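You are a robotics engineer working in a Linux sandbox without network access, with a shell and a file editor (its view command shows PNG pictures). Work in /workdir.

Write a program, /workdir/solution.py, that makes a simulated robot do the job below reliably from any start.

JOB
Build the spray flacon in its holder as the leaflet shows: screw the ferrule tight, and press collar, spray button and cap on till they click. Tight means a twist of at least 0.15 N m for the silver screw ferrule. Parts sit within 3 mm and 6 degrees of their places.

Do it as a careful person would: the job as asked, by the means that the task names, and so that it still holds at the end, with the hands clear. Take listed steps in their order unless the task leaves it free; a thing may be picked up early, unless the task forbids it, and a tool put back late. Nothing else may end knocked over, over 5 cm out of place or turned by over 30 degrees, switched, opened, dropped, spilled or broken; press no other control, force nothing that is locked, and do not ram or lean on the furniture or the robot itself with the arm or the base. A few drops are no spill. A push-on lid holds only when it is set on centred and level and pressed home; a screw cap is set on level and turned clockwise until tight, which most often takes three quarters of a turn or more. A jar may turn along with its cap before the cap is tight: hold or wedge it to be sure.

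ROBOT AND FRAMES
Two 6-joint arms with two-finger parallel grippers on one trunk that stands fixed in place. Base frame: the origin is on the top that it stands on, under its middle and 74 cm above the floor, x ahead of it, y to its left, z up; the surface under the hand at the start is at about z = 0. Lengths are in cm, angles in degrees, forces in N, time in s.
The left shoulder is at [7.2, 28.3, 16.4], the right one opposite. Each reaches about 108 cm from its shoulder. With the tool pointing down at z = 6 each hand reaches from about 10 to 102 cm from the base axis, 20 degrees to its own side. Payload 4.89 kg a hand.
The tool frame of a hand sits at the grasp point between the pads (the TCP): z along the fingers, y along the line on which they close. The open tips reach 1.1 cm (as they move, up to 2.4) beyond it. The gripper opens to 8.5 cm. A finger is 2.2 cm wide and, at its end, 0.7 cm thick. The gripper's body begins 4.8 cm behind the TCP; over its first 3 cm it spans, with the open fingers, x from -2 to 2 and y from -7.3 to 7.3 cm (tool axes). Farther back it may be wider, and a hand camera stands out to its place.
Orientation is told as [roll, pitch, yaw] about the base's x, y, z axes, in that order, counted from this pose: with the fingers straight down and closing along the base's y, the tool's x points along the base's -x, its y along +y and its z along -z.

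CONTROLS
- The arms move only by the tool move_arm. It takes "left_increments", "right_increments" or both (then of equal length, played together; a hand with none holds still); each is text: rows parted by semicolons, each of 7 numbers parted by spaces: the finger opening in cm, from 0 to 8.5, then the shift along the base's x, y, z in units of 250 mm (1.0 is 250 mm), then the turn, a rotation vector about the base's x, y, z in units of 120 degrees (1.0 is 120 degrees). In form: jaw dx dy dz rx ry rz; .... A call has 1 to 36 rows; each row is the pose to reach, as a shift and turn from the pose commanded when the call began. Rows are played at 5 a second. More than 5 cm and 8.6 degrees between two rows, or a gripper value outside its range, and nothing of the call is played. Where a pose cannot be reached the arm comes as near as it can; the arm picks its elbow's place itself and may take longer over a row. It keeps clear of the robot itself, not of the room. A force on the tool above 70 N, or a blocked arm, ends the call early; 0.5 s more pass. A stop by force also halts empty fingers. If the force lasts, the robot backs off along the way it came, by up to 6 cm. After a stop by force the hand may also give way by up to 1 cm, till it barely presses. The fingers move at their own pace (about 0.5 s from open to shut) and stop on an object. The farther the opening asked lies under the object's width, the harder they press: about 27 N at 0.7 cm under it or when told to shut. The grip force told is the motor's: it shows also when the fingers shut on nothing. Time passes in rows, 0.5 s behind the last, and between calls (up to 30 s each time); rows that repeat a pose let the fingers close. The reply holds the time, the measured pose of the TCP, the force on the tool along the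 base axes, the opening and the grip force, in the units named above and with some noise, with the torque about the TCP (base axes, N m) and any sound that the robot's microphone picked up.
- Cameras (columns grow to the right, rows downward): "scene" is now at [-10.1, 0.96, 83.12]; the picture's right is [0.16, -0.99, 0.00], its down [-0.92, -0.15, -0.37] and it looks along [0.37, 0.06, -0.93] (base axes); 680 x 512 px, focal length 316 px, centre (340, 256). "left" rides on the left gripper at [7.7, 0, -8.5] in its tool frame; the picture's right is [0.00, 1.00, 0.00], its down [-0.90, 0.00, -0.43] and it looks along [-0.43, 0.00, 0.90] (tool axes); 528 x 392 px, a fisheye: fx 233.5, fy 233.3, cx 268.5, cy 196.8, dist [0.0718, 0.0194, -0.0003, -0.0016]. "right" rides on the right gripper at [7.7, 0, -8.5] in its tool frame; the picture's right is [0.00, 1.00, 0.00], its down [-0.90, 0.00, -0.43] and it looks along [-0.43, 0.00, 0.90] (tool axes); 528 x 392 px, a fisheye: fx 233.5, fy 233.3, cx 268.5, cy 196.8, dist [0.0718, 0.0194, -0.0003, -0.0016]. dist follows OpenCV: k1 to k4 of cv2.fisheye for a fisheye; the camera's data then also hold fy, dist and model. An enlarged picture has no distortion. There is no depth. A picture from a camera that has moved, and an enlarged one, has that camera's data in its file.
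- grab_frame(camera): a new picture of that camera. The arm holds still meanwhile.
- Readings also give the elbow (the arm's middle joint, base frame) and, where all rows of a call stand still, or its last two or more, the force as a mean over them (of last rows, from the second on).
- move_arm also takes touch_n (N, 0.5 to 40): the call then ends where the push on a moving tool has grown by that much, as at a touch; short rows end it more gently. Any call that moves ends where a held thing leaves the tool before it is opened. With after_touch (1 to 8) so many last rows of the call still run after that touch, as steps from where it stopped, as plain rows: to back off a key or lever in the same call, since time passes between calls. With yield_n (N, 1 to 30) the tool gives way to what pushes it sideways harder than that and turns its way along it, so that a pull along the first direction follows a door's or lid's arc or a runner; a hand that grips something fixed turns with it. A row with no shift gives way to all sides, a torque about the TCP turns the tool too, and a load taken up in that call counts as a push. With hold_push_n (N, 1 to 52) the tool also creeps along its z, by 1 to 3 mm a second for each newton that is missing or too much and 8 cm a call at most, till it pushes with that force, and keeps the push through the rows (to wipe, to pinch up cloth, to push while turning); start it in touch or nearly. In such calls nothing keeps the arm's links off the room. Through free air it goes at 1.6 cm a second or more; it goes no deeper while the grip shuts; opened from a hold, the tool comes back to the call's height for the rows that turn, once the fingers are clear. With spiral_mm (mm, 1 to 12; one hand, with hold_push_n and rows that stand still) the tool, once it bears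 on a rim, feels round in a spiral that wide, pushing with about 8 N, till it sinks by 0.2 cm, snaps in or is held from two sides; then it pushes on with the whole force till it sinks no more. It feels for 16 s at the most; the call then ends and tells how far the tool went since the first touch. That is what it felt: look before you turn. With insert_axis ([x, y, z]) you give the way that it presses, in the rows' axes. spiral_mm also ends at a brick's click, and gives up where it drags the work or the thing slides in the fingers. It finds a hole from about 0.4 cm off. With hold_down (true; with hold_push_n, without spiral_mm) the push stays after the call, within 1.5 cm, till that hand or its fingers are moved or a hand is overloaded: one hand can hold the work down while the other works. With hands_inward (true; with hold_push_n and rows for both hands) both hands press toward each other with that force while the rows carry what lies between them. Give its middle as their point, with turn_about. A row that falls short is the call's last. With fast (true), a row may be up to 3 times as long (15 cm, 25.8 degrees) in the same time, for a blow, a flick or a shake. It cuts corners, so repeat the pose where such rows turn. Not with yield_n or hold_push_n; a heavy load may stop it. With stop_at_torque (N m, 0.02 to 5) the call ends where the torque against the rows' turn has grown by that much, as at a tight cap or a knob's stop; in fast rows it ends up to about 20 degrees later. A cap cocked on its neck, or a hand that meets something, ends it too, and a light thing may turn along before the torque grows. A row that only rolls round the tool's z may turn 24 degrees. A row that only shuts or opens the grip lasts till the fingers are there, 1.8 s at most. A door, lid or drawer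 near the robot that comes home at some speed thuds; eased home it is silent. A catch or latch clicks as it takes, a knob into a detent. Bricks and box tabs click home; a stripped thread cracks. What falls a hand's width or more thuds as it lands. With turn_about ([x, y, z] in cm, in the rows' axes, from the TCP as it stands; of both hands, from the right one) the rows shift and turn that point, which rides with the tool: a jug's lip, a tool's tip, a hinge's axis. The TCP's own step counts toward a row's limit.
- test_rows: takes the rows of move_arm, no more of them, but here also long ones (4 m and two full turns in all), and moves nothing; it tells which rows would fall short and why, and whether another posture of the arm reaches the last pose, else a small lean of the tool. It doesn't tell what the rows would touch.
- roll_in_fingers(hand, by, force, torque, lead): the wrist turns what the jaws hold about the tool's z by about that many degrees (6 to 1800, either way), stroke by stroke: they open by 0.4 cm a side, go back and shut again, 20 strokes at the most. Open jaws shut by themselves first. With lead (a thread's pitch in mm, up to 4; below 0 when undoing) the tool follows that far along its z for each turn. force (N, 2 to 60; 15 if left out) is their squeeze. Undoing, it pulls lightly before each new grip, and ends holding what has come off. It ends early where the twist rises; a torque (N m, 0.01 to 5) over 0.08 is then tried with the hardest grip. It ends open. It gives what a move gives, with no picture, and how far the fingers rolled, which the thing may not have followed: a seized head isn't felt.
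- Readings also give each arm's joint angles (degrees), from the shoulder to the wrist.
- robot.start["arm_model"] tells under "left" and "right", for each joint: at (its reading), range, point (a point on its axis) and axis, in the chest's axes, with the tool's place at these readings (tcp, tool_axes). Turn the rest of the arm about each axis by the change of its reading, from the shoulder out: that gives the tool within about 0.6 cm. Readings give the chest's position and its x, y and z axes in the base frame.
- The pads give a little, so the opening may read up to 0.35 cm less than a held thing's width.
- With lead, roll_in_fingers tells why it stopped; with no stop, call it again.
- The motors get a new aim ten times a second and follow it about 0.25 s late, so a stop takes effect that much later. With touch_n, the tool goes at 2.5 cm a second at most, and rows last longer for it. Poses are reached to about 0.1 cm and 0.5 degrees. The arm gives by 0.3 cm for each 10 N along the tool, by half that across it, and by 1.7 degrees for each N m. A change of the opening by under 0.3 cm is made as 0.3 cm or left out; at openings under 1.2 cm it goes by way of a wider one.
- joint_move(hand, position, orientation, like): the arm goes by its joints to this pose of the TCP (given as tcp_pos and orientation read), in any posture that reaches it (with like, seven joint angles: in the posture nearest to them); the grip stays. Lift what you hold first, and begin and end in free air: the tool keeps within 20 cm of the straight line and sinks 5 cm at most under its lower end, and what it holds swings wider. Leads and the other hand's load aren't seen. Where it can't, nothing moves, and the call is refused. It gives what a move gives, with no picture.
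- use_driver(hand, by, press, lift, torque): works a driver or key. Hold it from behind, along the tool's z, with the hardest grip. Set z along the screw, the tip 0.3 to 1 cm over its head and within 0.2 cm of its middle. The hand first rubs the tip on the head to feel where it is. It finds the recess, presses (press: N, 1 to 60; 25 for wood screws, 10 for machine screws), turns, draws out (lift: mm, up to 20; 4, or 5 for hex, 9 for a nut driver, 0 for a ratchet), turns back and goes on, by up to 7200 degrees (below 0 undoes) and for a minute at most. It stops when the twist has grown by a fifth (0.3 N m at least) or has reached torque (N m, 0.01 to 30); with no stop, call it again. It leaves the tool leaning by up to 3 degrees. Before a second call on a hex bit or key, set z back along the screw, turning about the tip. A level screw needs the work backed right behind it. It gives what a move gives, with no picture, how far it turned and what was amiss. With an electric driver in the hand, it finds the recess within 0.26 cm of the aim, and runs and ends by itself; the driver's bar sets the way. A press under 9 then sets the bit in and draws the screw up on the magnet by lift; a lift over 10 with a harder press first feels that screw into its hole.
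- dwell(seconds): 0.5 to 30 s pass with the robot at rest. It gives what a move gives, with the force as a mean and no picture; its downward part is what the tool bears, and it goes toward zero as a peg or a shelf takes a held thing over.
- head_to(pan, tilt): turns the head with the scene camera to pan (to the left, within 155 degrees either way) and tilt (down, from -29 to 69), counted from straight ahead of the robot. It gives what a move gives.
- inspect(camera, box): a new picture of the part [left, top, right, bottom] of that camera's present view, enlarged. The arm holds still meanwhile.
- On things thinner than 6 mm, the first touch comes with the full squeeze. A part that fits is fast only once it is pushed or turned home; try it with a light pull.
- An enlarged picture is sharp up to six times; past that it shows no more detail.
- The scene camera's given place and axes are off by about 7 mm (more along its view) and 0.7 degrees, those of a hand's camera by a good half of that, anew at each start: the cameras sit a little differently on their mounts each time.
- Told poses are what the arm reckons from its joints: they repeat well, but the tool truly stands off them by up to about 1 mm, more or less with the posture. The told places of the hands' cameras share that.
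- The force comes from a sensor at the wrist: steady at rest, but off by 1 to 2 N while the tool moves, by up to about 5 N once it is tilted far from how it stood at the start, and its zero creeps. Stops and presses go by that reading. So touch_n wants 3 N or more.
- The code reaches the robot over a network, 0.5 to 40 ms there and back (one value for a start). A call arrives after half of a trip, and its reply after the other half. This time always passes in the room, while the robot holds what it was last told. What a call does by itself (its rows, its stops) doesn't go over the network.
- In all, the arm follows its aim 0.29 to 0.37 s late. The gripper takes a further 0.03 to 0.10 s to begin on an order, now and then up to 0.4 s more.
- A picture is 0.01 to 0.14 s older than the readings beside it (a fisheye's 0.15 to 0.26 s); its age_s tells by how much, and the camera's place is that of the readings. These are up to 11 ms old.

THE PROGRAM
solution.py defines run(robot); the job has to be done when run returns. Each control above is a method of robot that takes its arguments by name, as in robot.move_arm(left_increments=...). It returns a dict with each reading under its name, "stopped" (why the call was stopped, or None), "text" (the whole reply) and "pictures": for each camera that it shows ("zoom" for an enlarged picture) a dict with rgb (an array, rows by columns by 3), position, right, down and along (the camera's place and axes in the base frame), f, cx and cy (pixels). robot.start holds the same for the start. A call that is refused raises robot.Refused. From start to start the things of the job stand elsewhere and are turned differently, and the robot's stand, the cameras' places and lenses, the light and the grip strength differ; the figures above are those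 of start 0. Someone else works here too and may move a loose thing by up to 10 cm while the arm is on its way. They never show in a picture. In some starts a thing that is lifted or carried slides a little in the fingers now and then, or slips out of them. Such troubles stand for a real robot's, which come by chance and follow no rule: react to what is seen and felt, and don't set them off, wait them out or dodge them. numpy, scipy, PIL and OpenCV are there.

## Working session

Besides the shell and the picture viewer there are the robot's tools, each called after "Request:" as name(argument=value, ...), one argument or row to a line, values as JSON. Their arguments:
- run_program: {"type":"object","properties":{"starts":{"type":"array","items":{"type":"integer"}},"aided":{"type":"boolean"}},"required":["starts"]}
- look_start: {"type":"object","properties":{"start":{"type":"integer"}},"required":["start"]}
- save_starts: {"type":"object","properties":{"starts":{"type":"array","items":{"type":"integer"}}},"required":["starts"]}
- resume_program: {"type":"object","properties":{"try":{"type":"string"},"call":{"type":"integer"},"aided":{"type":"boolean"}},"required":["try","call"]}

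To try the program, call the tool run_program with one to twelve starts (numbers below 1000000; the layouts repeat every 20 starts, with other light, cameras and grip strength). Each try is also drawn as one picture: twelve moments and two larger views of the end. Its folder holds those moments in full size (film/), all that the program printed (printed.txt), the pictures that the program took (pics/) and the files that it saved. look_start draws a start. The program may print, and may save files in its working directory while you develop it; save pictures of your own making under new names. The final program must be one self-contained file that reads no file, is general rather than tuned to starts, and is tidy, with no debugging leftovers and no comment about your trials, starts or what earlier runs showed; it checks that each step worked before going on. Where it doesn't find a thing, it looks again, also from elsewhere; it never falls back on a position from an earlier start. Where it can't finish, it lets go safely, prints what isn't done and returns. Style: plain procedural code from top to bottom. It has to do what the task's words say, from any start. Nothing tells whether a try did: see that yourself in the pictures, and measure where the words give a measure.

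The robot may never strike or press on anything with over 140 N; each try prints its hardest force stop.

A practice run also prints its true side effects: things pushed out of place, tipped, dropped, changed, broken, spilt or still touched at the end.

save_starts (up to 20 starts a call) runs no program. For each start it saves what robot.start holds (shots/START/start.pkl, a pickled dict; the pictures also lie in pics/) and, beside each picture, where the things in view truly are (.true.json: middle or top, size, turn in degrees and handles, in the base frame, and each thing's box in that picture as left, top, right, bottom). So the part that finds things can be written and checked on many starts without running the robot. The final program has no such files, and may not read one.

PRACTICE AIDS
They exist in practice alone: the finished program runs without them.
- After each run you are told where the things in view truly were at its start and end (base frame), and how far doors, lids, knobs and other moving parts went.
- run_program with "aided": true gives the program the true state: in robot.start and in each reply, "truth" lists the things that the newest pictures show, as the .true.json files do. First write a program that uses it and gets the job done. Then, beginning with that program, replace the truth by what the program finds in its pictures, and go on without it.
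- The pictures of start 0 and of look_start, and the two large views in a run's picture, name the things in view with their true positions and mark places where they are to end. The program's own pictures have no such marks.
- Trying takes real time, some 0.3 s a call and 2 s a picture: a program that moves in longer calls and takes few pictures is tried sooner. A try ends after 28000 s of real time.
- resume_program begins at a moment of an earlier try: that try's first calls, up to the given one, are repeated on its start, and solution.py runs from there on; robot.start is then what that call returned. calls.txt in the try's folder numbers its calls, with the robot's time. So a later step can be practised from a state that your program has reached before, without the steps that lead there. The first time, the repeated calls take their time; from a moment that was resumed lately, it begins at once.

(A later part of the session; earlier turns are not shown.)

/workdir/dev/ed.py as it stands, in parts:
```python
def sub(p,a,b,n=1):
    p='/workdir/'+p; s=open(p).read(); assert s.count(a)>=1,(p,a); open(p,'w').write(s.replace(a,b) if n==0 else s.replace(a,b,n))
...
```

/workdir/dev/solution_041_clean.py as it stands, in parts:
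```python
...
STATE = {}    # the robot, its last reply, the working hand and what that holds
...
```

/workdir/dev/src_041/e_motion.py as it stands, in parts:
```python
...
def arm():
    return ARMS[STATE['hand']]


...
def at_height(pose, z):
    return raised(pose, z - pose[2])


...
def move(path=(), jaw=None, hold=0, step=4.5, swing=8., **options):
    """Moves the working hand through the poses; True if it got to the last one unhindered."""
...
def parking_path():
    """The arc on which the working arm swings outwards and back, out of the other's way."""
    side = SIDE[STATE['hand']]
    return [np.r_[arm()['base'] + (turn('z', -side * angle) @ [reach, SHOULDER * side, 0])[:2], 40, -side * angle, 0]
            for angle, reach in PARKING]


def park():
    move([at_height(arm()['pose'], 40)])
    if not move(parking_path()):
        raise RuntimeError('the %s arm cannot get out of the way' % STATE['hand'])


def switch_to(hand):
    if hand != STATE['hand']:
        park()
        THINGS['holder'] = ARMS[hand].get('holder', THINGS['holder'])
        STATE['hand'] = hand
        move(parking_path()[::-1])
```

```bash
cd /workdir; cat src/h_build.py
```

```text
# ---------------------------------------------------------------- building

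def stack_top():
    return max([length('holder')] + [SEATS[name] + length(name) for name in STATE['built']])


def seated(name, yaw=None):
    """The part at its place on what is built so far."""
    holder = THINGS['holder']
    shift, turned = STATE['lean']
    yaw = yaw_of(holder) + turned if yaw is None else yaw
    return name, np.r_[holder[1][:2] + shift, SEATS[name] + length(name) / 2], turn('z', yaw)


def built_things():
    return [THINGS[name] for name in ['holder'] + STATE['built']]


def pose_for(middle, yaw):
    """The hand's pose that brings the held part's middle to a point."""
    return np.r_[middle - carried([0, 0, 0, yaw, 0], STATE['held'])[1], yaw, 0]


def front():
    """The direction of the flacon's front, which faces the robot."""
    return 180 + wrap(yaw_of(THINGS['holder']) - 90, 180)


def placing_pose(name):
    """The hand's pose that puts the held part on its seat, turned as the leaflet shows it."""
    hand, target = STATE['hand'], seated(name)
    own = yaw_of(carried([0, 0, 0, 0, 0], STATE['held']))
    if name == 'ferrule':
        yaws = [heading(hand, target[1]) + 150]
    elif name == 'button':
        yaws = front() - own + np.array([0, 90])
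    elif name == 'cap':
        yaws = front() - own + np.arange(0, 360, 60)
    elif is_round(name):
        yaws = np.arange(0, 360, 30)
    else:
        yaws = yaw_of(target) - own + np.array([0, 180])
    columns = obstacles('holder')
    options = []
    for rank, yaw in enumerate(yaws):
        yaw = within_wrist(hand, target[1], yaw)
        if yaw is not None:
            pose = pose_for(target[1], yaw)
            cost = crowding(hand_balls(hand, raised(pose, 1), STATE['width'] + 1.4), columns)
            options.append((rank if name == 'button' else cost + abs(yaw - arm()['pose'][3]) / 1000, pose))
    return min(options, key=lambda option: option[0])[1]


def above_seat():
    """How far the held part's foot is above its seat."""
    name, middle, _ = in_hand()
    return middle[2] - length(name) / 2 - SEATS[name]


def measure_in_hand():
    """Corrects from a picture how the part sits in the fingers, in which it may have slid; True if its mark shows."""
    position, rotation = measured()
    thing = name, middle, _ = in_hand()
    view = close_look(thing)
    freedom = [[*rotation[:, 1] / 10, 0, 0, 0], [0, 0, .5, 0, 0, 0]] + [[0, 0, 0, 0, 0, 3]] * (not is_round(name))
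    others = fingers() + built_things()
    fits = [refine(view, shifted(thing, [0, 0, -slid, 0, 0, 0]), freedom, others) for slid in np.arange(0, 1.3, .25)]
    score, thing = max(fits, key=lambda fit: fit[0] - .05 * abs(fit[1][1][2] - middle[2]))
    mark = MARKS[name](view, thing) if name in MARKS else None
    if mark is not None:
        thing = shifted(thing, [0, 0, 0, 0, 0, mark - yaw_of(thing)])
    if score > .3:
        STATE['held'] = name, (thing[1] - position) @ rotation, rotation.T @ thing[2]
    return score > .3 and mark is not None


def sink(name):
    """Lowers the held part till it is borne; True if that is at its seat, or its catch or thread.

    The button and the cap go no deeper than their catch, since they may still have to be turned.
    """
    beyond = 0 if name in MARKS else .6
    for force in (5, 9):
        move([raised(arm()['pose'], CATCHES.get(name, 0) - above_seat() - beyond)], step=.3, touch_n=force)
        if not still_held():
            return False
        if above_seat() < CATCHES.get(name, 0) + .2:
            return True
    measure_in_hand()
    return above_seat() < CATCHES.get(name, 0) + .2


def find_seat(name, yaw):
    """Sinks the held part onto its seat; where it catches on a rim, tries again beside that place."""
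    for dx, dy in ((0, 0), (0, 0), (.1, 0), (-.1, 0), (0, .1), (0, -.1)):
        goal = pose_for(seated(name)[1] + [dx, dy, 0], yaw)
        glide([at_height(goal, arm()['pose'][2])])
        if sink(name):
            return True
        if not still_held():
            return False
        move([raised(arm()['pose'], .3)])
    move([at_height(pose_for(seated(name)[1], yaw), arm()['pose'][2])])
    move(hold=3, hold_push_n=8, spiral_mm=4)
    return still_held() and sink(name)


def turn_to_front(name):
    """Turns the button or cap on its catch till its mark is seen at the front; False if this grip will not do."""
    for _ in range(4):
        if STATE['clicked']:
            return True
        seen = measure_in_hand()
        error = wrap(front() - yaw_of(in_hand()), 60 if name == 'cap' else 360)
        if not seen or abs(error) > 45:
            return False
        if abs(error) < 1.5:
            return True
        move([pose_for(in_hand()[1], arm()['pose'][3] + error)], swing=4)
    return False


def withstands_pull():
    """Eases off, lifts the held part and lowers it again; True if it is fast, so that the flacon rose with it."""
    start, plate = arm()['pose'], THINGS['plate']
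    for lift in (1, 1.8):
        move([raised(start, lift)], step=.4, hold=2)
    view = look(plate[1], 90)
    stayed, rose = (locate(view, shifted(plate, [0, 0, lift, 0, 0, 0]), .15, fingers() + [in_hand()])[0]
                    for lift in (0, 1.7))
    move([start], step=.3, touch_n=5)
    return rose > stayed - .12


def press_home():
    """Presses the held part down till it clicks; where no click is heard, a light pull tells if it is home."""
    for force in (14, 24, 34):
        if not STATE['clicked'] and still_held():
            move([raised(arm()['pose'], -max(above_seat(), 0) - .2 - force / STIFFNESS)], step=.2, touch_n=force)
    return still_held() and (STATE['clicked'] or withstands_pull())


def stroke(by, **options):
    """Turns the gripped ferrule; how far it went clockwise, and whether the twist stopped it."""
    start = arm()['pose']
    move([start - [0, 0, 0, by, 0]], **options)
    return start[3] - arm()['pose'][3], 'torque' in str(STATE['reply']['stopped'])


def grip_afresh(wound):
    """Opens, winds the wrist that far anticlockwise from its middle and takes the ferrule again."""
    move(jaw=STATE['width'] + 1.4, hold=1)
    ferrule = shifted(seated('ferrule'), [0, 0, .2, 0, 0, 0])
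    glide([grasp_pose(ferrule, heading(STATE['hand'], ferrule[1]) + wound, STATE['width'])], swing=20)
    move(jaw=0, hold=2)
    return holds(STATE['width'])


def screw_tight():
    """Turns the ferrule clockwise, stroke by stroke, till the twist is well over what tight asks."""
    turned, snug = 0, False
    for _ in range(12):
        if snug:
            more, stopped = stroke(90, swing=3, stop_at_torque=TIGHT)
        else:
            more, stopped = stroke(288, swing=8, hold_push_n=4, stop_at_torque=.08)
        turned += more
        if snug and stopped:
            if turned > THREAD_ANGLE * .7:
                return True
            # Binding so early means that it is cocked: back it off till it lies level again.
            while turned > -45 and grip_afresh(-150):
                turned += min(-45, stroke(max(-288, -turned - 60), swing=8)[0])
            turned = 0
        snug = stopped and not snug
        if not grip_afresh(150):
            break
    let_go()
    raise RuntimeError('the ferrule does not get tight')


def put_on(name):
    """Sets the held part on its seat and makes it fast; True if that is done."""
    if on_thread():
        return grip_afresh(150) and screw_tight()
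    goal = placing_pose(name)
    arrived = travel(raised(goal, stack_top() - SEATS[name] + 1.5))
    if not still_held() or not arrived:
        return False
    measure_in_hand()
    yaw = placing_pose(name)[3] if name in MARKS or not is_round(name) else goal[3]
    if not find_seat(name, yaw):
        return False
    if name == 'ferrule':
        return screw_tight()
    if name in MARKS and not turn_to_front(name) and still_held():
        let_go()
        return False
    return press_home() if name in CLICKING else True


def check_seat(name):
    """Looks at the part just let go; if it sits right, its place guides the next one."""
    expected = seated(name)
    for _ in viewpoints(name, (90, -90, 180)):
        others = built_things() + fingers()
        view = look(expected[1] + [0, 0, length(name) / 2 - 1], 70)
        score, thing = locate(view, expected, .25, others)
        shift = thing[1][:2] - THINGS['holder'][1][:2]
        if score > .35 and np.linalg.norm(shift) < .33:
            STATE['lean'] = np.clip(shift, -.13, .13), wrap(yaw_of(thing) - yaw_of(THINGS['holder']), 180)
            return True
    return False


def put_aside():
    """Lifts the held part off the flacon and stands it on free table, the pump in its stand."""
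    STATE['upset'] = True
    move([raised(arm()['pose'], max(1, stack_top() + 1.5 - surface(in_hand())[:, 2].min()))], step=1.5)
    if still_held():
        start = arm()['pose']
        ends = settings(STATE['hand'], STATE['held'], start, STATE['width'], start[4], obstacles())
        set_down(next((end for end in ends[:30] if reachable(route(end))), STATE['taken_at']))


def mount(name):
    """Picks a part up and puts it on, again and again till it sits."""
    STATE['clicked'] = False
    for _ in range(20):
        if pick_up(name) and put_on(name):
            let_go()
            if check_seat(name) or name in CATCHES:
                THINGS[name] = seated(name)
                STATE['built'].append(name)
                return
            STATE['upset'] = True
        elif still_held():
            put_aside()
    raise RuntimeError('the %s does not go on' % name)


def set_up(robot):
    start = robot.start
    THINGS.clear()
    STATE.update(robot=robot, reply=start, held=None, width=0, clicked=False, built=[], overviews=[], surveyed={},
                 lean=(np.zeros(2), 0), clutter=[np.zeros((0, 3))] * 2, upset=False, missed=[], failed=[])
    for hand in ('left', 'right'):
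        STATE['hand'] = hand
        lens = start['pictures'][hand]
        camera = measured()[1].T @ np.c_[lens['right'], lens['down'], lens['along']], lens
        ARMS[hand] = {'jaw': 8.5, 'pose': np.zeros(5), 'mount': np.zeros(6), 'camera': camera, 'offsets': [],
                      'base': np.add(start['arm_model'][hand]['point'][0], start['chest position'])[:2]}
        adopt_measured_pose()
        if hand == 'left':
            park()
    feet = [('mast', (0, 0))] + [('arm base', ARMS[hand]['base']) for hand in ARMS]
    STATE['own body'] = [(name, np.r_[xy, length(name) / 2], np.eye(3)) for name, xy in feet]
    move([at_height(arm()['pose'], 36)])


def run(robot):
    try:
        set_up(robot)
        survey()
        for name in ORDER:
            mount(name)
    except (RuntimeError, robot.Refused) as trouble:
        print('Stopped: %s.' % trouble)
        if still_held():
            put_aside()
    move([raised(arm()['pose'], 8)])
    missing = [name for name in ORDER if name not in STATE['built']]
    print('Not mounted: %s.' % ', '.join(missing) if missing else 'The flacon is built.')
```

```bash
cd /workdir; tail -12 runs/041_start708/calls.txt | cut -c1-400; cat runs/041_start708/printed.txt | tail; sed -n 85,130p src/f_find.py
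```

```text
71 150.0 s move_arm
72 151.8 s move_arm
73 151.8 s inspect
74 153.2 s move_arm
75 154.0 s move_arm
76 155.6 s move_arm
77 155.6 s test_rows
78 160.7 s move_arm
79 160.7 s inspect
80 165.9 s move_arm
81 174.7 s move_arm
82 176.6 s move_arm
The plate has slipped out of the fingers.
Stopped: the right arm cannot get out of the way.
Not mounted: plate, insert, pump, ferrule, collar, button, cap.
def survey():
    """Finds the holder, the pump's stand and the loose parts, and maps everything else."""
    views = STATE['overviews'] = list(overviews(SURVEY, 36))
    for name in ('holder', 'sleeve', 'cap', 'plate', 'collar', 'insert', 'stand', 'flacon', 'ferrule', 'button'):
        thing = best_sighting(views, name)
        if thing is not None:
            THINGS[name] = thing
        elif name in ('holder', 'stand'):
            search_for(name)
        if name == 'stand':
            THINGS['pump'] = pump_in_stand()
        if name == 'holder':
            map_clutter(all_but())
            calibrate()
            for view in views:
                remount(view, arm()['mount'])
    STATE['surveyed'] = dict(THINGS)
    map_clutter(all_but())
    switch_to(other_hand())
    calibrate()


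def pump_in_stand():
    return 'pump', np.r_[THINGS['stand'][1][:2], PUMP_FOOT + length('pump') / 2], np.eye(3)


def perch(name, point):
    """The part on its seat or in its stand, if a point is above that; else None."""
    places = [shifted(seated(name), [0, 0, CATCHES.get(name, 0), 0, 0, 0])] + [pump_in_stand()] * (name == 'pump')
    return next((thing for thing in places if np.linalg.norm(thing[1][:2] - point[:2]) < 1.5), None)


def search_for(name):
    """Looks for a thing whose place is not known: first under the hand, then everywhere with both hands."""
    THINGS.pop(name, None)
    here = arm()['pose'][:2]
    places = [here] + sorted(SURVEY + WIDER_SURVEY, key=lambda place: np.linalg.norm(place - here))
    for hand in (STATE['hand'], other_hand()):
        switch_to(hand)
        for count, view in enumerate(overviews(places, 28)):
            STATE['upset'] |= count > 3
            thing = best_sighting([view], name)
            if thing is not None:
                THINGS[name] = thing
                if name not in STATE['surveyed']:
                    map_clutter([thing, *STATE['surveyed'].values()])
```

```bash
cd /workdir; cat > /tmp/e.py <<'EOF'
exec(open('dev/ed.py').read())
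sub('src/e_motion.py', '''def park():
    move([at_height(arm()['pose'], 40)])
    if not move(parking_path()):
''', '''def follow(path):
    """Moves along a path in free air; where the arm falls short on the way, it takes up the rest from there."""
    while not move(path):
        if STATE['reply']['stopped'] or len(path) == 1:
            return False
        nearest = np.argmin([np.linalg.norm((pose - arm()['pose'])[:3]) for pose in path])
        path = path[max(nearest, 1):]
    return True


def park():
    move([at_height(arm()['pose'], 40)])
    if not follow(parking_path()):
''')
sub('src/e_motion.py', "        move(parking_path()[::-1])", "        follow(parking_path()[::-1])")
EOF
cat dev/ed.py; python /tmp/e.py; grep -n "def follow\|follow(" src/*.py
```

```text
def sub(p,a,b,n=1):
    p='/workdir/'+p; s=open(p).read(); assert s.count(a)>=1,(p,a); open(p,'w').write(s.replace(a,b) if n==0 else s.replace(a,b,n))
def between(p,a,b,new):
    p='/workdir/'+p; s=open(p).read(); i=s.index(a); j=s.index(b,i) if b else len(s); open(p,'w').write(s[:i]+new+s[j:])
src/e_motion.py:263:def follow(path):
src/e_motion.py:275:    if not follow(parking_path()):
src/e_motion.py:284:        follow(parking_path()[::-1])
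```

```bash
cd /workdir; ./build.sh clean; cat src/a_head.py src/g_pick.py
```

```text
1714 solution.py
"""Builds the spray flacon in its holder. Lengths are in cm, angles in degrees, forces in N."""
import cv2
import numpy as np
from scipy.ndimage import distance_transform_edt
from scipy.optimize import least_squares
from scipy.spatial.transform import Rotation

# Every thing is a stack of prisms: (bottom, top, half length, half width, corner radius, solid).
SHAPES = {
    'holder': [(0, .8, 6.13, 4.54, .1, 1), (.8, 2.35, 3.8, 3., .8, 1), (.8, 2.35, 2.83, 2.03, .1, 0)],
    'stand': [(0, .25, 2.37, 2.37, 2.37, 1), (.25, 7.75, .8, .8, .8, 1)],
    'sleeve': [(0, 3.55, 2.75, 1.95, .3, 1), (.4, 3.55, 2.43, 1.63, .05, 0)],
    'flacon': [(0, 7.25, 2.4, 1.6, .3, 1), (7.25, 9, .88, .88, .88, 1), (7.25, 9, .68, .68, .68, 0)],
    'plate': [(0, 1., 2.68, 1.9, .3, 1), (1., 1.2, 2.74, 1.94, .05, 1), (0, .84, 2.45, 1.65, .1, 0),
              (1., 1.2, 1.04, 1.04, 1.04, 0)],
    'insert': [(0, .9, .65, .65, .65, 1), (.9, 1.5, .91, .91, .91, 1), (0, 1.5, .425, .425, .425, 0)],
    'pump': [(0, 5.6, .12, .12, .12, 1), (5.6, 8.2, .4, .4, .4, 1), (8.2, 8.8, .92, .92, .92, 1),
             (8.8, 9.5, .4, .4, .4, 1), (9.5, 10.3, .2, .2, .2, 1)],
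    'ferrule': [(0, 2.45, 1.2, 1.2, 1.2, 1), (2.45, 2.6, 1.09, 1.09, 1.09, 1), (0, 2.6, .45, .45, .45, 0),
                (0, 2.25, .98, .98, .98, 0)],
    'collar': [(0, .35, 1.8, 1.8, 1.8, 1), (.35, 3.02, 1.47, 1.47, 1.47, 1), (0, 3.1, 1.25, 1.25, 1.25, 0)],
    'button': [(0, 1.32, .69, .69, .69, 1), (0, .7, .22, .22, .22, 0)],
    'cap': [(0, 5., 1.95, 1.95, 1.95, 1), (5., 5.2, 1.75, 1.75, 1.75, 1), (0, 4.6, 1.5, 1.5, 1.5, 0)],
    'arm base': [(0, 23, 7.6, 7.6, 7.6, 1)],
    'mast': [(0, 4.7, 5.2, 5.2, 5.2, 1), (4.7, 9.4, 6.8, 2.4, .5, 1)],
    'finger': [(0, 4, 1.15, .55, .05, 1)],
    'palm': [(0, 4, 1.6, 7, .05, 1)],
    'socket': [(0, 2.35, 3.8, 3., .8, 1)],
}
SHAPES['labelled flacon'] = SHAPES['flacon'] + [(3.68, 5.92, 1.8, 1.6, .05, 1)]
# The tilt at which a part lies when it has fallen over, where that is not 90 degrees.
LYING = {'insert': 69, 'pump': 85, 'collar': 97}
# Colour ranges against the table's colour: (less green, warmer, brighter), as logarithms.
GREY = ((.055, .2), (-.1, .12), (-2.5, 2))
GOLD = ((-.6, .04), (.13, 2), (-3, 2))
COLOURS = {
    'holder': [GREY], 'stand': [GREY], 'pump': [GREY], 'ferrule': [GREY], 'button': [GREY],
    'sleeve': [((.22, 2), (.03, .6), (-4, .2))],
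    'flacon': [((.022, .16), (-.03, .2), (-.8, 1))],
    'plate': [GOLD, ((0, .2), (-.1, .2), (.3, 2))],
    'collar': [GOLD],
    'insert': [((-.2, .4), (-2, -.14), (-3, 2))],
    'cap': [((.04, .26), (.15, .8), (-2.5, .3))],
}

# The leaflet's order, with each part's seat (height of its foot) and the fingertips' height on it.
ORDER = ['sleeve', 'flacon', 'plate', 'insert', 'pump', 'ferrule', 'collar', 'button', 'cap']
SEATS = {'sleeve': .8, 'flacon': 1.2, 'plate': 7.5, 'insert': 9.3, 'pump': 2.6, 'ferrule': 9.1,
         'collar': 8.7, 'button': 12.2, 'cap': 9.2}
TIPS = {'sleeve': 1.9, 'flacon': 4.5, 'plate': .25, 'insert': .85, 'pump': 8.15, 'ferrule': .9,
        'collar': .5, 'button': .45, 'cap': 2.6}
CLICKING = ('collar', 'button', 'cap')
PUMP_FOOT = .6
LEDGE = .8
# For parts with one open end: the radius at which that end is dark, and how dark against its rim.
OPEN_ENDS = {'button': (.1, .78), 'cap': (.6, 1.1)}
CATCHES = {'ferrule': .45, 'collar': .2, 'button': .2, 'cap': .2}
THREAD_ANGLE = 720
TIGHT = .22
STIFFNESS = 24

DOWN = np.diag([-1., 1., -1.])
SHOULDER = 13.3
CAMERA = np.array([7.7, 0, -8.5])
SIDE = {'right': 1, 'left': -1}
PARKING = [(20, 34), (50, 32), (80, 32), (110, 38), (135, 50)]
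SURVEY = [(46, -18), (28, -18), (28, 18), (46, 18)]
WIDER_SURVEY = [(36, 0), (52, 0)] + [(x, side * y) for x, y in ((20, 8), (22, 24), (38, 36), (52, 26), (9, 20))
                                     for side in (1, -1)]

STATE = {}    # the robot, its last reply, the working hand and what that holds
ARMS = {}     # for each hand: its aim, its camera and the holder as it sees it
THINGS = {}   # name: (name, middle, rotation) of everything whose place is known


# ---------------------------------------------------------------- picking up

def pad_prism(name):
    """The prism of a part on which the pads bear."""
    return max((p for p in SHAPES[name] if p[5] and p[1] > TIPS[name] + .1), key=lambda p: p[2])


def ways_across(thing):
    """The yaws at which the fingers close squarely on a part, as (yaw, width between the pads, cost)."""
    name, _, rotation = thing
    prism = pad_prism(name) if upright(thing) else max(SHAPES[name], key=lambda p: p[2])
    if is_round(name):
        yaws = range(0, 360, 15) if abs(rotation[2, 2]) > .95 else yaw_of(thing) + np.array([0, 180])
        return [(yaw, 2 * prism[2], 0) for yaw in yaws]
    costs = 2 * abs(rotation[2]) + [.8 * upright(thing), 0, 0]
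    return [(np.degrees(np.arctan2(-x, y)) + half, 2 * prism[2 + axis], costs[axis])
            for axis, (x, y, z) in enumerate(rotation.T[:2]) if abs(z) < .75 for half in (0, 180)]


def grasp_pose(thing, yaw, width, pitch=0, after=0):
    """The hand's pose on a part; its fingers also stay off the table if it sets it down at the pitch after."""
    name, middle, rotation = thing
    axes = frame([0, 0, 0, yaw, pitch])[1]
    if upright(thing) and not pitch:
        tips = middle + [0, 0, TIPS[name] - length(name) / 2]
    else:
        low, high = pad_prism(name)[:2]
        tips = middle + (.35 * low + .65 * high - length(name) / 2) * rotation[:, 2] + 1.2 * axes[:, 2]
        for up in (axes @ frame([0, 0, 0, yaw, p])[1][2] for p in (after, pitch)):
            lowest = tips @ up - 1.15 * abs(axes[:, 0] @ up)
            tips = tips + up * max(0, (surface(thing) @ up).min() + .25 - lowest)
    return np.r_[tips - tip_reach(width) * axes[:, 2], yaw, pitch]


def rated(hand, pose, width, columns):
    """A pose as (cost, pose), with a yaw that the wrist allows; it costs by crowding, stretch and failures near it."""
    position, axes = frame(pose)
    wrist = position - 24 * axes[:, 2]
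    yaw = within_wrist(hand, wrist, pose[3])
    if yaw is None:
        return np.inf, pose
    pose = np.r_[position, yaw, pose[4]]
    stretch = abs(np.linalg.norm(wrist[:2] - ARMS[hand]['base']) - 52)
    awkward = max(0, stretch - 18) / 20 + 2 * (stretch > 30)
    awkward += 2 * sum(np.linalg.norm((pose - failed) * [1, 1, 1, .08, .2]) < 2 for failed in STATE['failed'])
    balls = hand_balls(hand, pose, width + 1.4)
    return crowding(balls, columns) + awkward if gap(balls, columns[1]) > -2.5 else np.inf, pose


def grasps(hand, thing, columns, tipping=False):
    """The ways to take a part as (cost, pose, width, pitch to set it down at), the best first.

    Tipping ones take it aslant, so that it can be set down up to a quarter turn nearer to upright.
    The smallest parts, which aslant fingers hardly reach, are tipped less and topple the rest of the way.
    """
    options = []
    share = .72 if thing[0] in ('insert', 'button') else 1
    for yaw, width, cost in ways_across(thing):
        x, _, z = thing[2][:, 2] @ turn('z', yaw)
        lean = np.degrees(np.arctan2(x, z))
        if tipping:
            tips = np.array([lean] if abs(lean) < 135 else [-90, 90]) * share
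            pitches = [(15 + tip / 2, 15 - tip / 2, 0) for tip in tips]
        else:
            pitches = [(pitch, pitch, (pitch != 0) * 2.5 + abs(pitch) / 50) for pitch in (0, -25, 30, 50)]
        for pitch, after, extra in pitches:
            strain, pose = rated(hand, grasp_pose(thing, yaw, width, pitch, after), width, columns)
            options.append((cost + extra + strain + abs(pose[3] - ARMS[hand]['pose'][3]) / 1000, pose, width, after))
    return sorted((option for option in options if option[0] < np.inf), key=lambda option: option[0])


def hover_over(pose, thing):
    return at_height(pose, max(pose[2] + 3, surface(thing)[:, 2].max() + 5.5))


def choose_grasp(thing, nozzle=None):
    """The best grasp that an arm can reach; given a nozzle's direction, it prefers the camera on that side.

    The other arm takes over where it does clearly better.
    """
    columns = obstacles(thing[0])
    options = []
    for hand in ARMS:
        for cost, pose, width, _ in grasps(hand, thing, columns):
            if nozzle is not None:
                aside = abs(wrap(pose[3] + 180 - nozzle))
                cost += aside / 100 + (aside > 35)
            options.append((cost + .7 * (hand != STATE['hand']), hand, pose, width))
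    options.sort(key=lambda option: option[0])
    for low, high in ((0, 1), (1, 3), (3, 6)):
        band = [option for option in options if low <= option[0] - options[0][0] < high]
        for hand in dict.fromkeys(option[1] for option in band):
            switch_to(hand)
            for _, _, pose, width in (option for option in band if option[1] == hand):
                if reachable(route(hover_over(pose, thing)) + [pose]):
                    return pose, width
    raise RuntimeError('the %s is out of reach' % thing[0])


def approach(name):
    """Brings a hand over a part and measures the part from there; returns the grasp's pose and width."""
    STATE['missed'] = []
    for _ in range(10):
        if name not in THINGS:
            search_for(name)
        expected = THINGS[name]
        pose, width = choose_grasp(expected)
        travel(risen_clear(hover_over(pose, expected), width + 1.4, name), jaw=width + 1.4)
        score, thing = 0, None
        for _ in viewpoints(name, (120, -120)):
            score, thing = max((score, thing), sight(look(expected[1], 110), name), key=lambda fit: fit[0])
            if score > .42:
                break
        in_doubt = score < .24 if perch(name, expected[1]) else leaning(expected) and (score < .42 or STATE['failed'])
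        if STATE['upset'] and in_doubt and find_askew(name, expected[1]):
            return choose_grasp(THINGS[name])
        if score < .24:
            STATE['missed'].append(THINGS.pop(name)[1])
            continue
        THINGS[name] = thing
        turned = 0 if is_round(name) and abs(thing[2][2, 2]) > .95 else wrap(yaw_of(thing) - yaw_of(expected), 180)
        same_rest = abs(thing[2][2] - expected[2][2]).max() < .3
        if same_rest and np.linalg.norm(thing[1] - expected[1]) < 1.2 and abs(turned) < 12:
            return grasp_pose(thing, pose[3] + turned, width, pose[4], pose[4]), width
    raise RuntimeError('the %s cannot be made out' % name)


def holds(width, slack=.4):
    return abs(reading('grip_width') - width) < slack and reading('grip_force') > 8


def close_look(thing):
    return look(thing[1], int(np.clip(20 * max(radius(thing[0]), length(thing[0]) / 2) + 25, 44, 120)))


def between_fingers(thing):
    """The part as a picture shows it between the open fingers, or None if it is not there."""
    score, seen = locate(close_look(thing), thing, .3, all_but(thing[0]) + fingers())
    return seen if score > .3 and np.linalg.norm(seen[1] - thing[1]) < .4 else None


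def close_on(thing, pose, width, roughly=False):
    """Goes down to a grasp and shuts the fingers; True if they hold the part.

    A part that has fallen is taken roughly: with a wider opening, and from where a fingertip lands beside it.
    """
    columns = obstacles(thing[0])[0]
    wider = (width + 3, width + 2.2) if roughly else ()
    jaw = next((w for w in wider if gap(hand_balls(STATE['hand'], raised(pose, LEDGE), w), columns) > .2), width + 1.4)
    above = max(pose[2], surface(thing)[:, 2].max() + tip_reach(width)) + .6 + roughly
    seen = None
    if travel(at_height(pose, above), jaw):
        if move([pose], step=.5, hold=2, touch_n=6):
            seen = between_fingers(thing) or roughly and thing
        elif roughly and arm()['pose'][2] < pose[2] + LEDGE:
            seen = move([raised(arm()['pose'], .15)]) and thing
    if seen:
        move(jaw=0, hold=2)
        if holds(width, .6 * width if roughly else .4):
            name, middle, rotation = seen
            position, turned = measured()
            STATE.update(held=(name, (middle - position) @ turned * [1, 0, 1], turned.T @ rotation), taken_at=pose,
                         width=float(reading('grip_width')) if roughly else width, failed=[])
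            del THINGS[name]
            return True
        move(jaw=jaw, hold=2)
    STATE['failed'].append(pose)
    move([hover_over(arm()['pose'], thing)])
    return False


def in_hand():
    position, rotation = measured()
    name, middle, turned = STATE['held']
    return name, position + rotation @ middle, rotation @ turned


def still_held():
    """False if the part has left the fingers; it may then have dropped onto its seat or into its stand."""
    if STATE['held'] and not holds(STATE['width']):
        name, middle, _ = in_hand()
        print('The %s has slipped out of the fingers.' % name)
        STATE.update(held=None, upset=True)
        if perch(name, middle):
            THINGS[name] = perch(name, middle)
    return STATE['held'] is not None


def let_go():
    """Opens the fingers where the part stands and lifts them clear of it."""
    thing = THINGS[STATE['held'][0]] = in_hand()
    STATE['held'] = None
    move(jaw=STATE['width'] + 1.4, hold=2)
    glide([at_height(arm()['pose'], max(arm()['pose'][2], surface(thing)[:, 2].max()) + 4.5)])


# ---------------------------------------------------------------- setting down and standing up

def settings(hand, held, start, width, pitch, columns):
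    """The poses that set a part down at a pitch on free table, the upright pump in its stand; the best first."""
    name = held[0]
    tilt = carried([0, 0, 0, 0, pitch], held)[2][2, 2]
    if name == 'pump' and tilt > .95:
        places = [np.r_[THINGS['stand'][1][:2], PUMP_FOOT]]
        columns = obstacles('stand', name)
    else:
        places = [np.r_[place, 0] for place in free_places(6) or free_places(4)
                  if np.linalg.norm(place - start[:2]) > 3]
    options = []
    for yaw in range(0, 360, 30):
        thing = carried([0, 0, 0, yaw, pitch], held)
        foot = np.r_[thing[1][:2], surface(thing)[:, 2].min()]
        for place in places:
            cost, pose = rated(hand, np.r_[place - foot, yaw, pitch], width, columns)
            if cost > 1.1:
                continue
            if abs(tilt) < .7 and pitch == start[4]:
                cost += min([2] + [option[0] for option in grasps(hand, carried(pose, held), columns, True)])
            options.append((cost + np.linalg.norm((pose - start) * [1, 1, 0, .3, 0]) / 200, pose))
    return [pose for _, pose in sorted(options, key=lambda option: option[0])]


def set_down(pose):
    """Lowers the held part till it is borne, and lets go."""
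    name = STATE['held'][0]
    if travel(raised(pose, 9 if name == 'pump' else 1.5)) and still_held():
        for force in (4, 7):
            if arm()['pose'][2] > pose[2] + .4 and still_held():
                move([raised(pose, -1)], step=.3, touch_n=force)
        if still_held():
            let_go()
            THINGS[name] = shifted(THINGS[name], [0, 0, -surface(THINGS[name])[:, 2].min(), 0, 0, 0])
            THINGS[name] = perch(name, THINGS[name][1]) or THINGS[name]


def relocate(hand, thing, options):
    """Takes a part in the first of the ways that has room to set it down again; False if none has."""
    name, middle, rotation = thing
    columns = obstacles(name)
    for _, grasp, width, pitch in options:
        position, axes = frame(grasp)
        ends = settings(hand, (name, (middle - position) @ axes, axes.T @ rotation), grasp, width, pitch, columns)
        if not ends:
            continue
        switch_to(hand)
        way_in = route(hover_over(grasp, thing)) + [grasp]
        if not reachable(way_in):
            continue
        end = next((end for end in ends[:20] if reachable(way_in + route(end, raised(grasp, 4)))), None)
        if end is None:
            continue
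        if close_on(thing, grasp, width, STATE['upset']):
            move([raised(grasp, 4)], step=2)
            if still_held():
                set_down(end)
        return True
    return False


def open_end_checked(thing):
    """The button or cap, turned end for end if the end that faces the camera is not the one assumed."""
    name, middle, rotation = thing
    pose = arm()['pose']
    if abs(rotation[2, 2]) < .7:
        travel(pose - np.r_[turn('z', pose[3]) @ [4, 0, 0], 0, 0])
    view = look(middle, 70)
    facing = np.sign((view['eye'] - middle) @ rotation[:, 2])
    ring = np.c_[np.cos(range(25)), np.sin(range(25)), np.zeros(25)]
    bore, ratio = OPEN_ENDS[name]
    inner, rim = (np.median(lookup(view, view['root'].mean(2), project(view, face @ rotation.T + middle)))
                  for r in (bore, .85 * radius(name)) for face in [r * ring + [0, 0, facing * length(name) / 2]])
    if (inner < ratio * rim) == (facing > 0):
        thing = name, middle, rotation @ turn('x', 180)
    return refine(view, thing, flat_freedom(thing), all_but(name))[1]


def leaning(thing):
    """Whether a part that may have fallen is so near to another thing that it may rest against it."""
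    balls = np.pad(surface(thing), ((0, 0), (0, 1)))
    return STATE['upset'] and not perch(thing[0], thing[1]) and gap(balls, obstacles(thing[0])[0]) < .6


def rearrange(name, pose, width):
    """Tips a part towards upright; where there is no room for that, carries it into the open as it is."""
    thing = THINGS[name]
    if not upright(thing) and not leaning(thing):
        for hand in (STATE['hand'], other_hand()):
            if relocate(hand, thing, [way for way in grasps(hand, thing, obstacles(name), True)[:4] if way[0] < .8]):
                return
        pose, width = choose_grasp(thing)
    if not relocate(STATE['hand'], thing, [(0, pose, width, pose[4])]):
        raise RuntimeError('there is no room to set the %s down' % name)


def find_mark(name):
    """Sets the standing button's or cap's rotation by its nozzle or its flower."""
    for _ in viewpoints(name, (120, -120, 60, -60, 180, *range(-150, 180, 60))):
        view = look(THINGS[name][1], 44)
        thing = locate(view, (name, THINGS[name][1], np.eye(3)), .3, all_but(name))[1]
        angle = MARKS[name](view, thing)
        if angle is not None:
            THINGS[name] = name, THINGS[name][1], turn('z', angle)
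            return True
    return False


def on_thread():
    """Whether the held part is the ferrule on the neck, which would take the flacon along if it were lifted."""
    name, middle, _ = in_hand()
    return name == 'ferrule' and np.linalg.norm(middle - seated(name)[1]) < .9


def pick_up(name):
    """Takes a part from above, upright; False if this go did not end with it in the fingers."""
    pose, width = approach(name)
    if name in OPEN_ENDS and (STATE['upset'] or not upright(THINGS[name])):
        THINGS[name] = open_end_checked(THINGS[name])
    ready = upright(THINGS[name]) and not leaning(THINGS[name])
    if ready and not pose[4] and name in MARKS:
        if not find_mark(name):
            STATE['upset'] = True
            return False
        if name == 'button':
            pose, width = choose_grasp(THINGS[name], yaw_of(THINGS[name]))
    if pose[4] or not ready:
        rearrange(name, pose, width)
        return False
    if not close_on(THINGS[name], pose, width):
        return False
    if not on_thread():
        move([raised(pose, 9 if name == 'pump' else 1.5)], step=2)
    return still_held()
```

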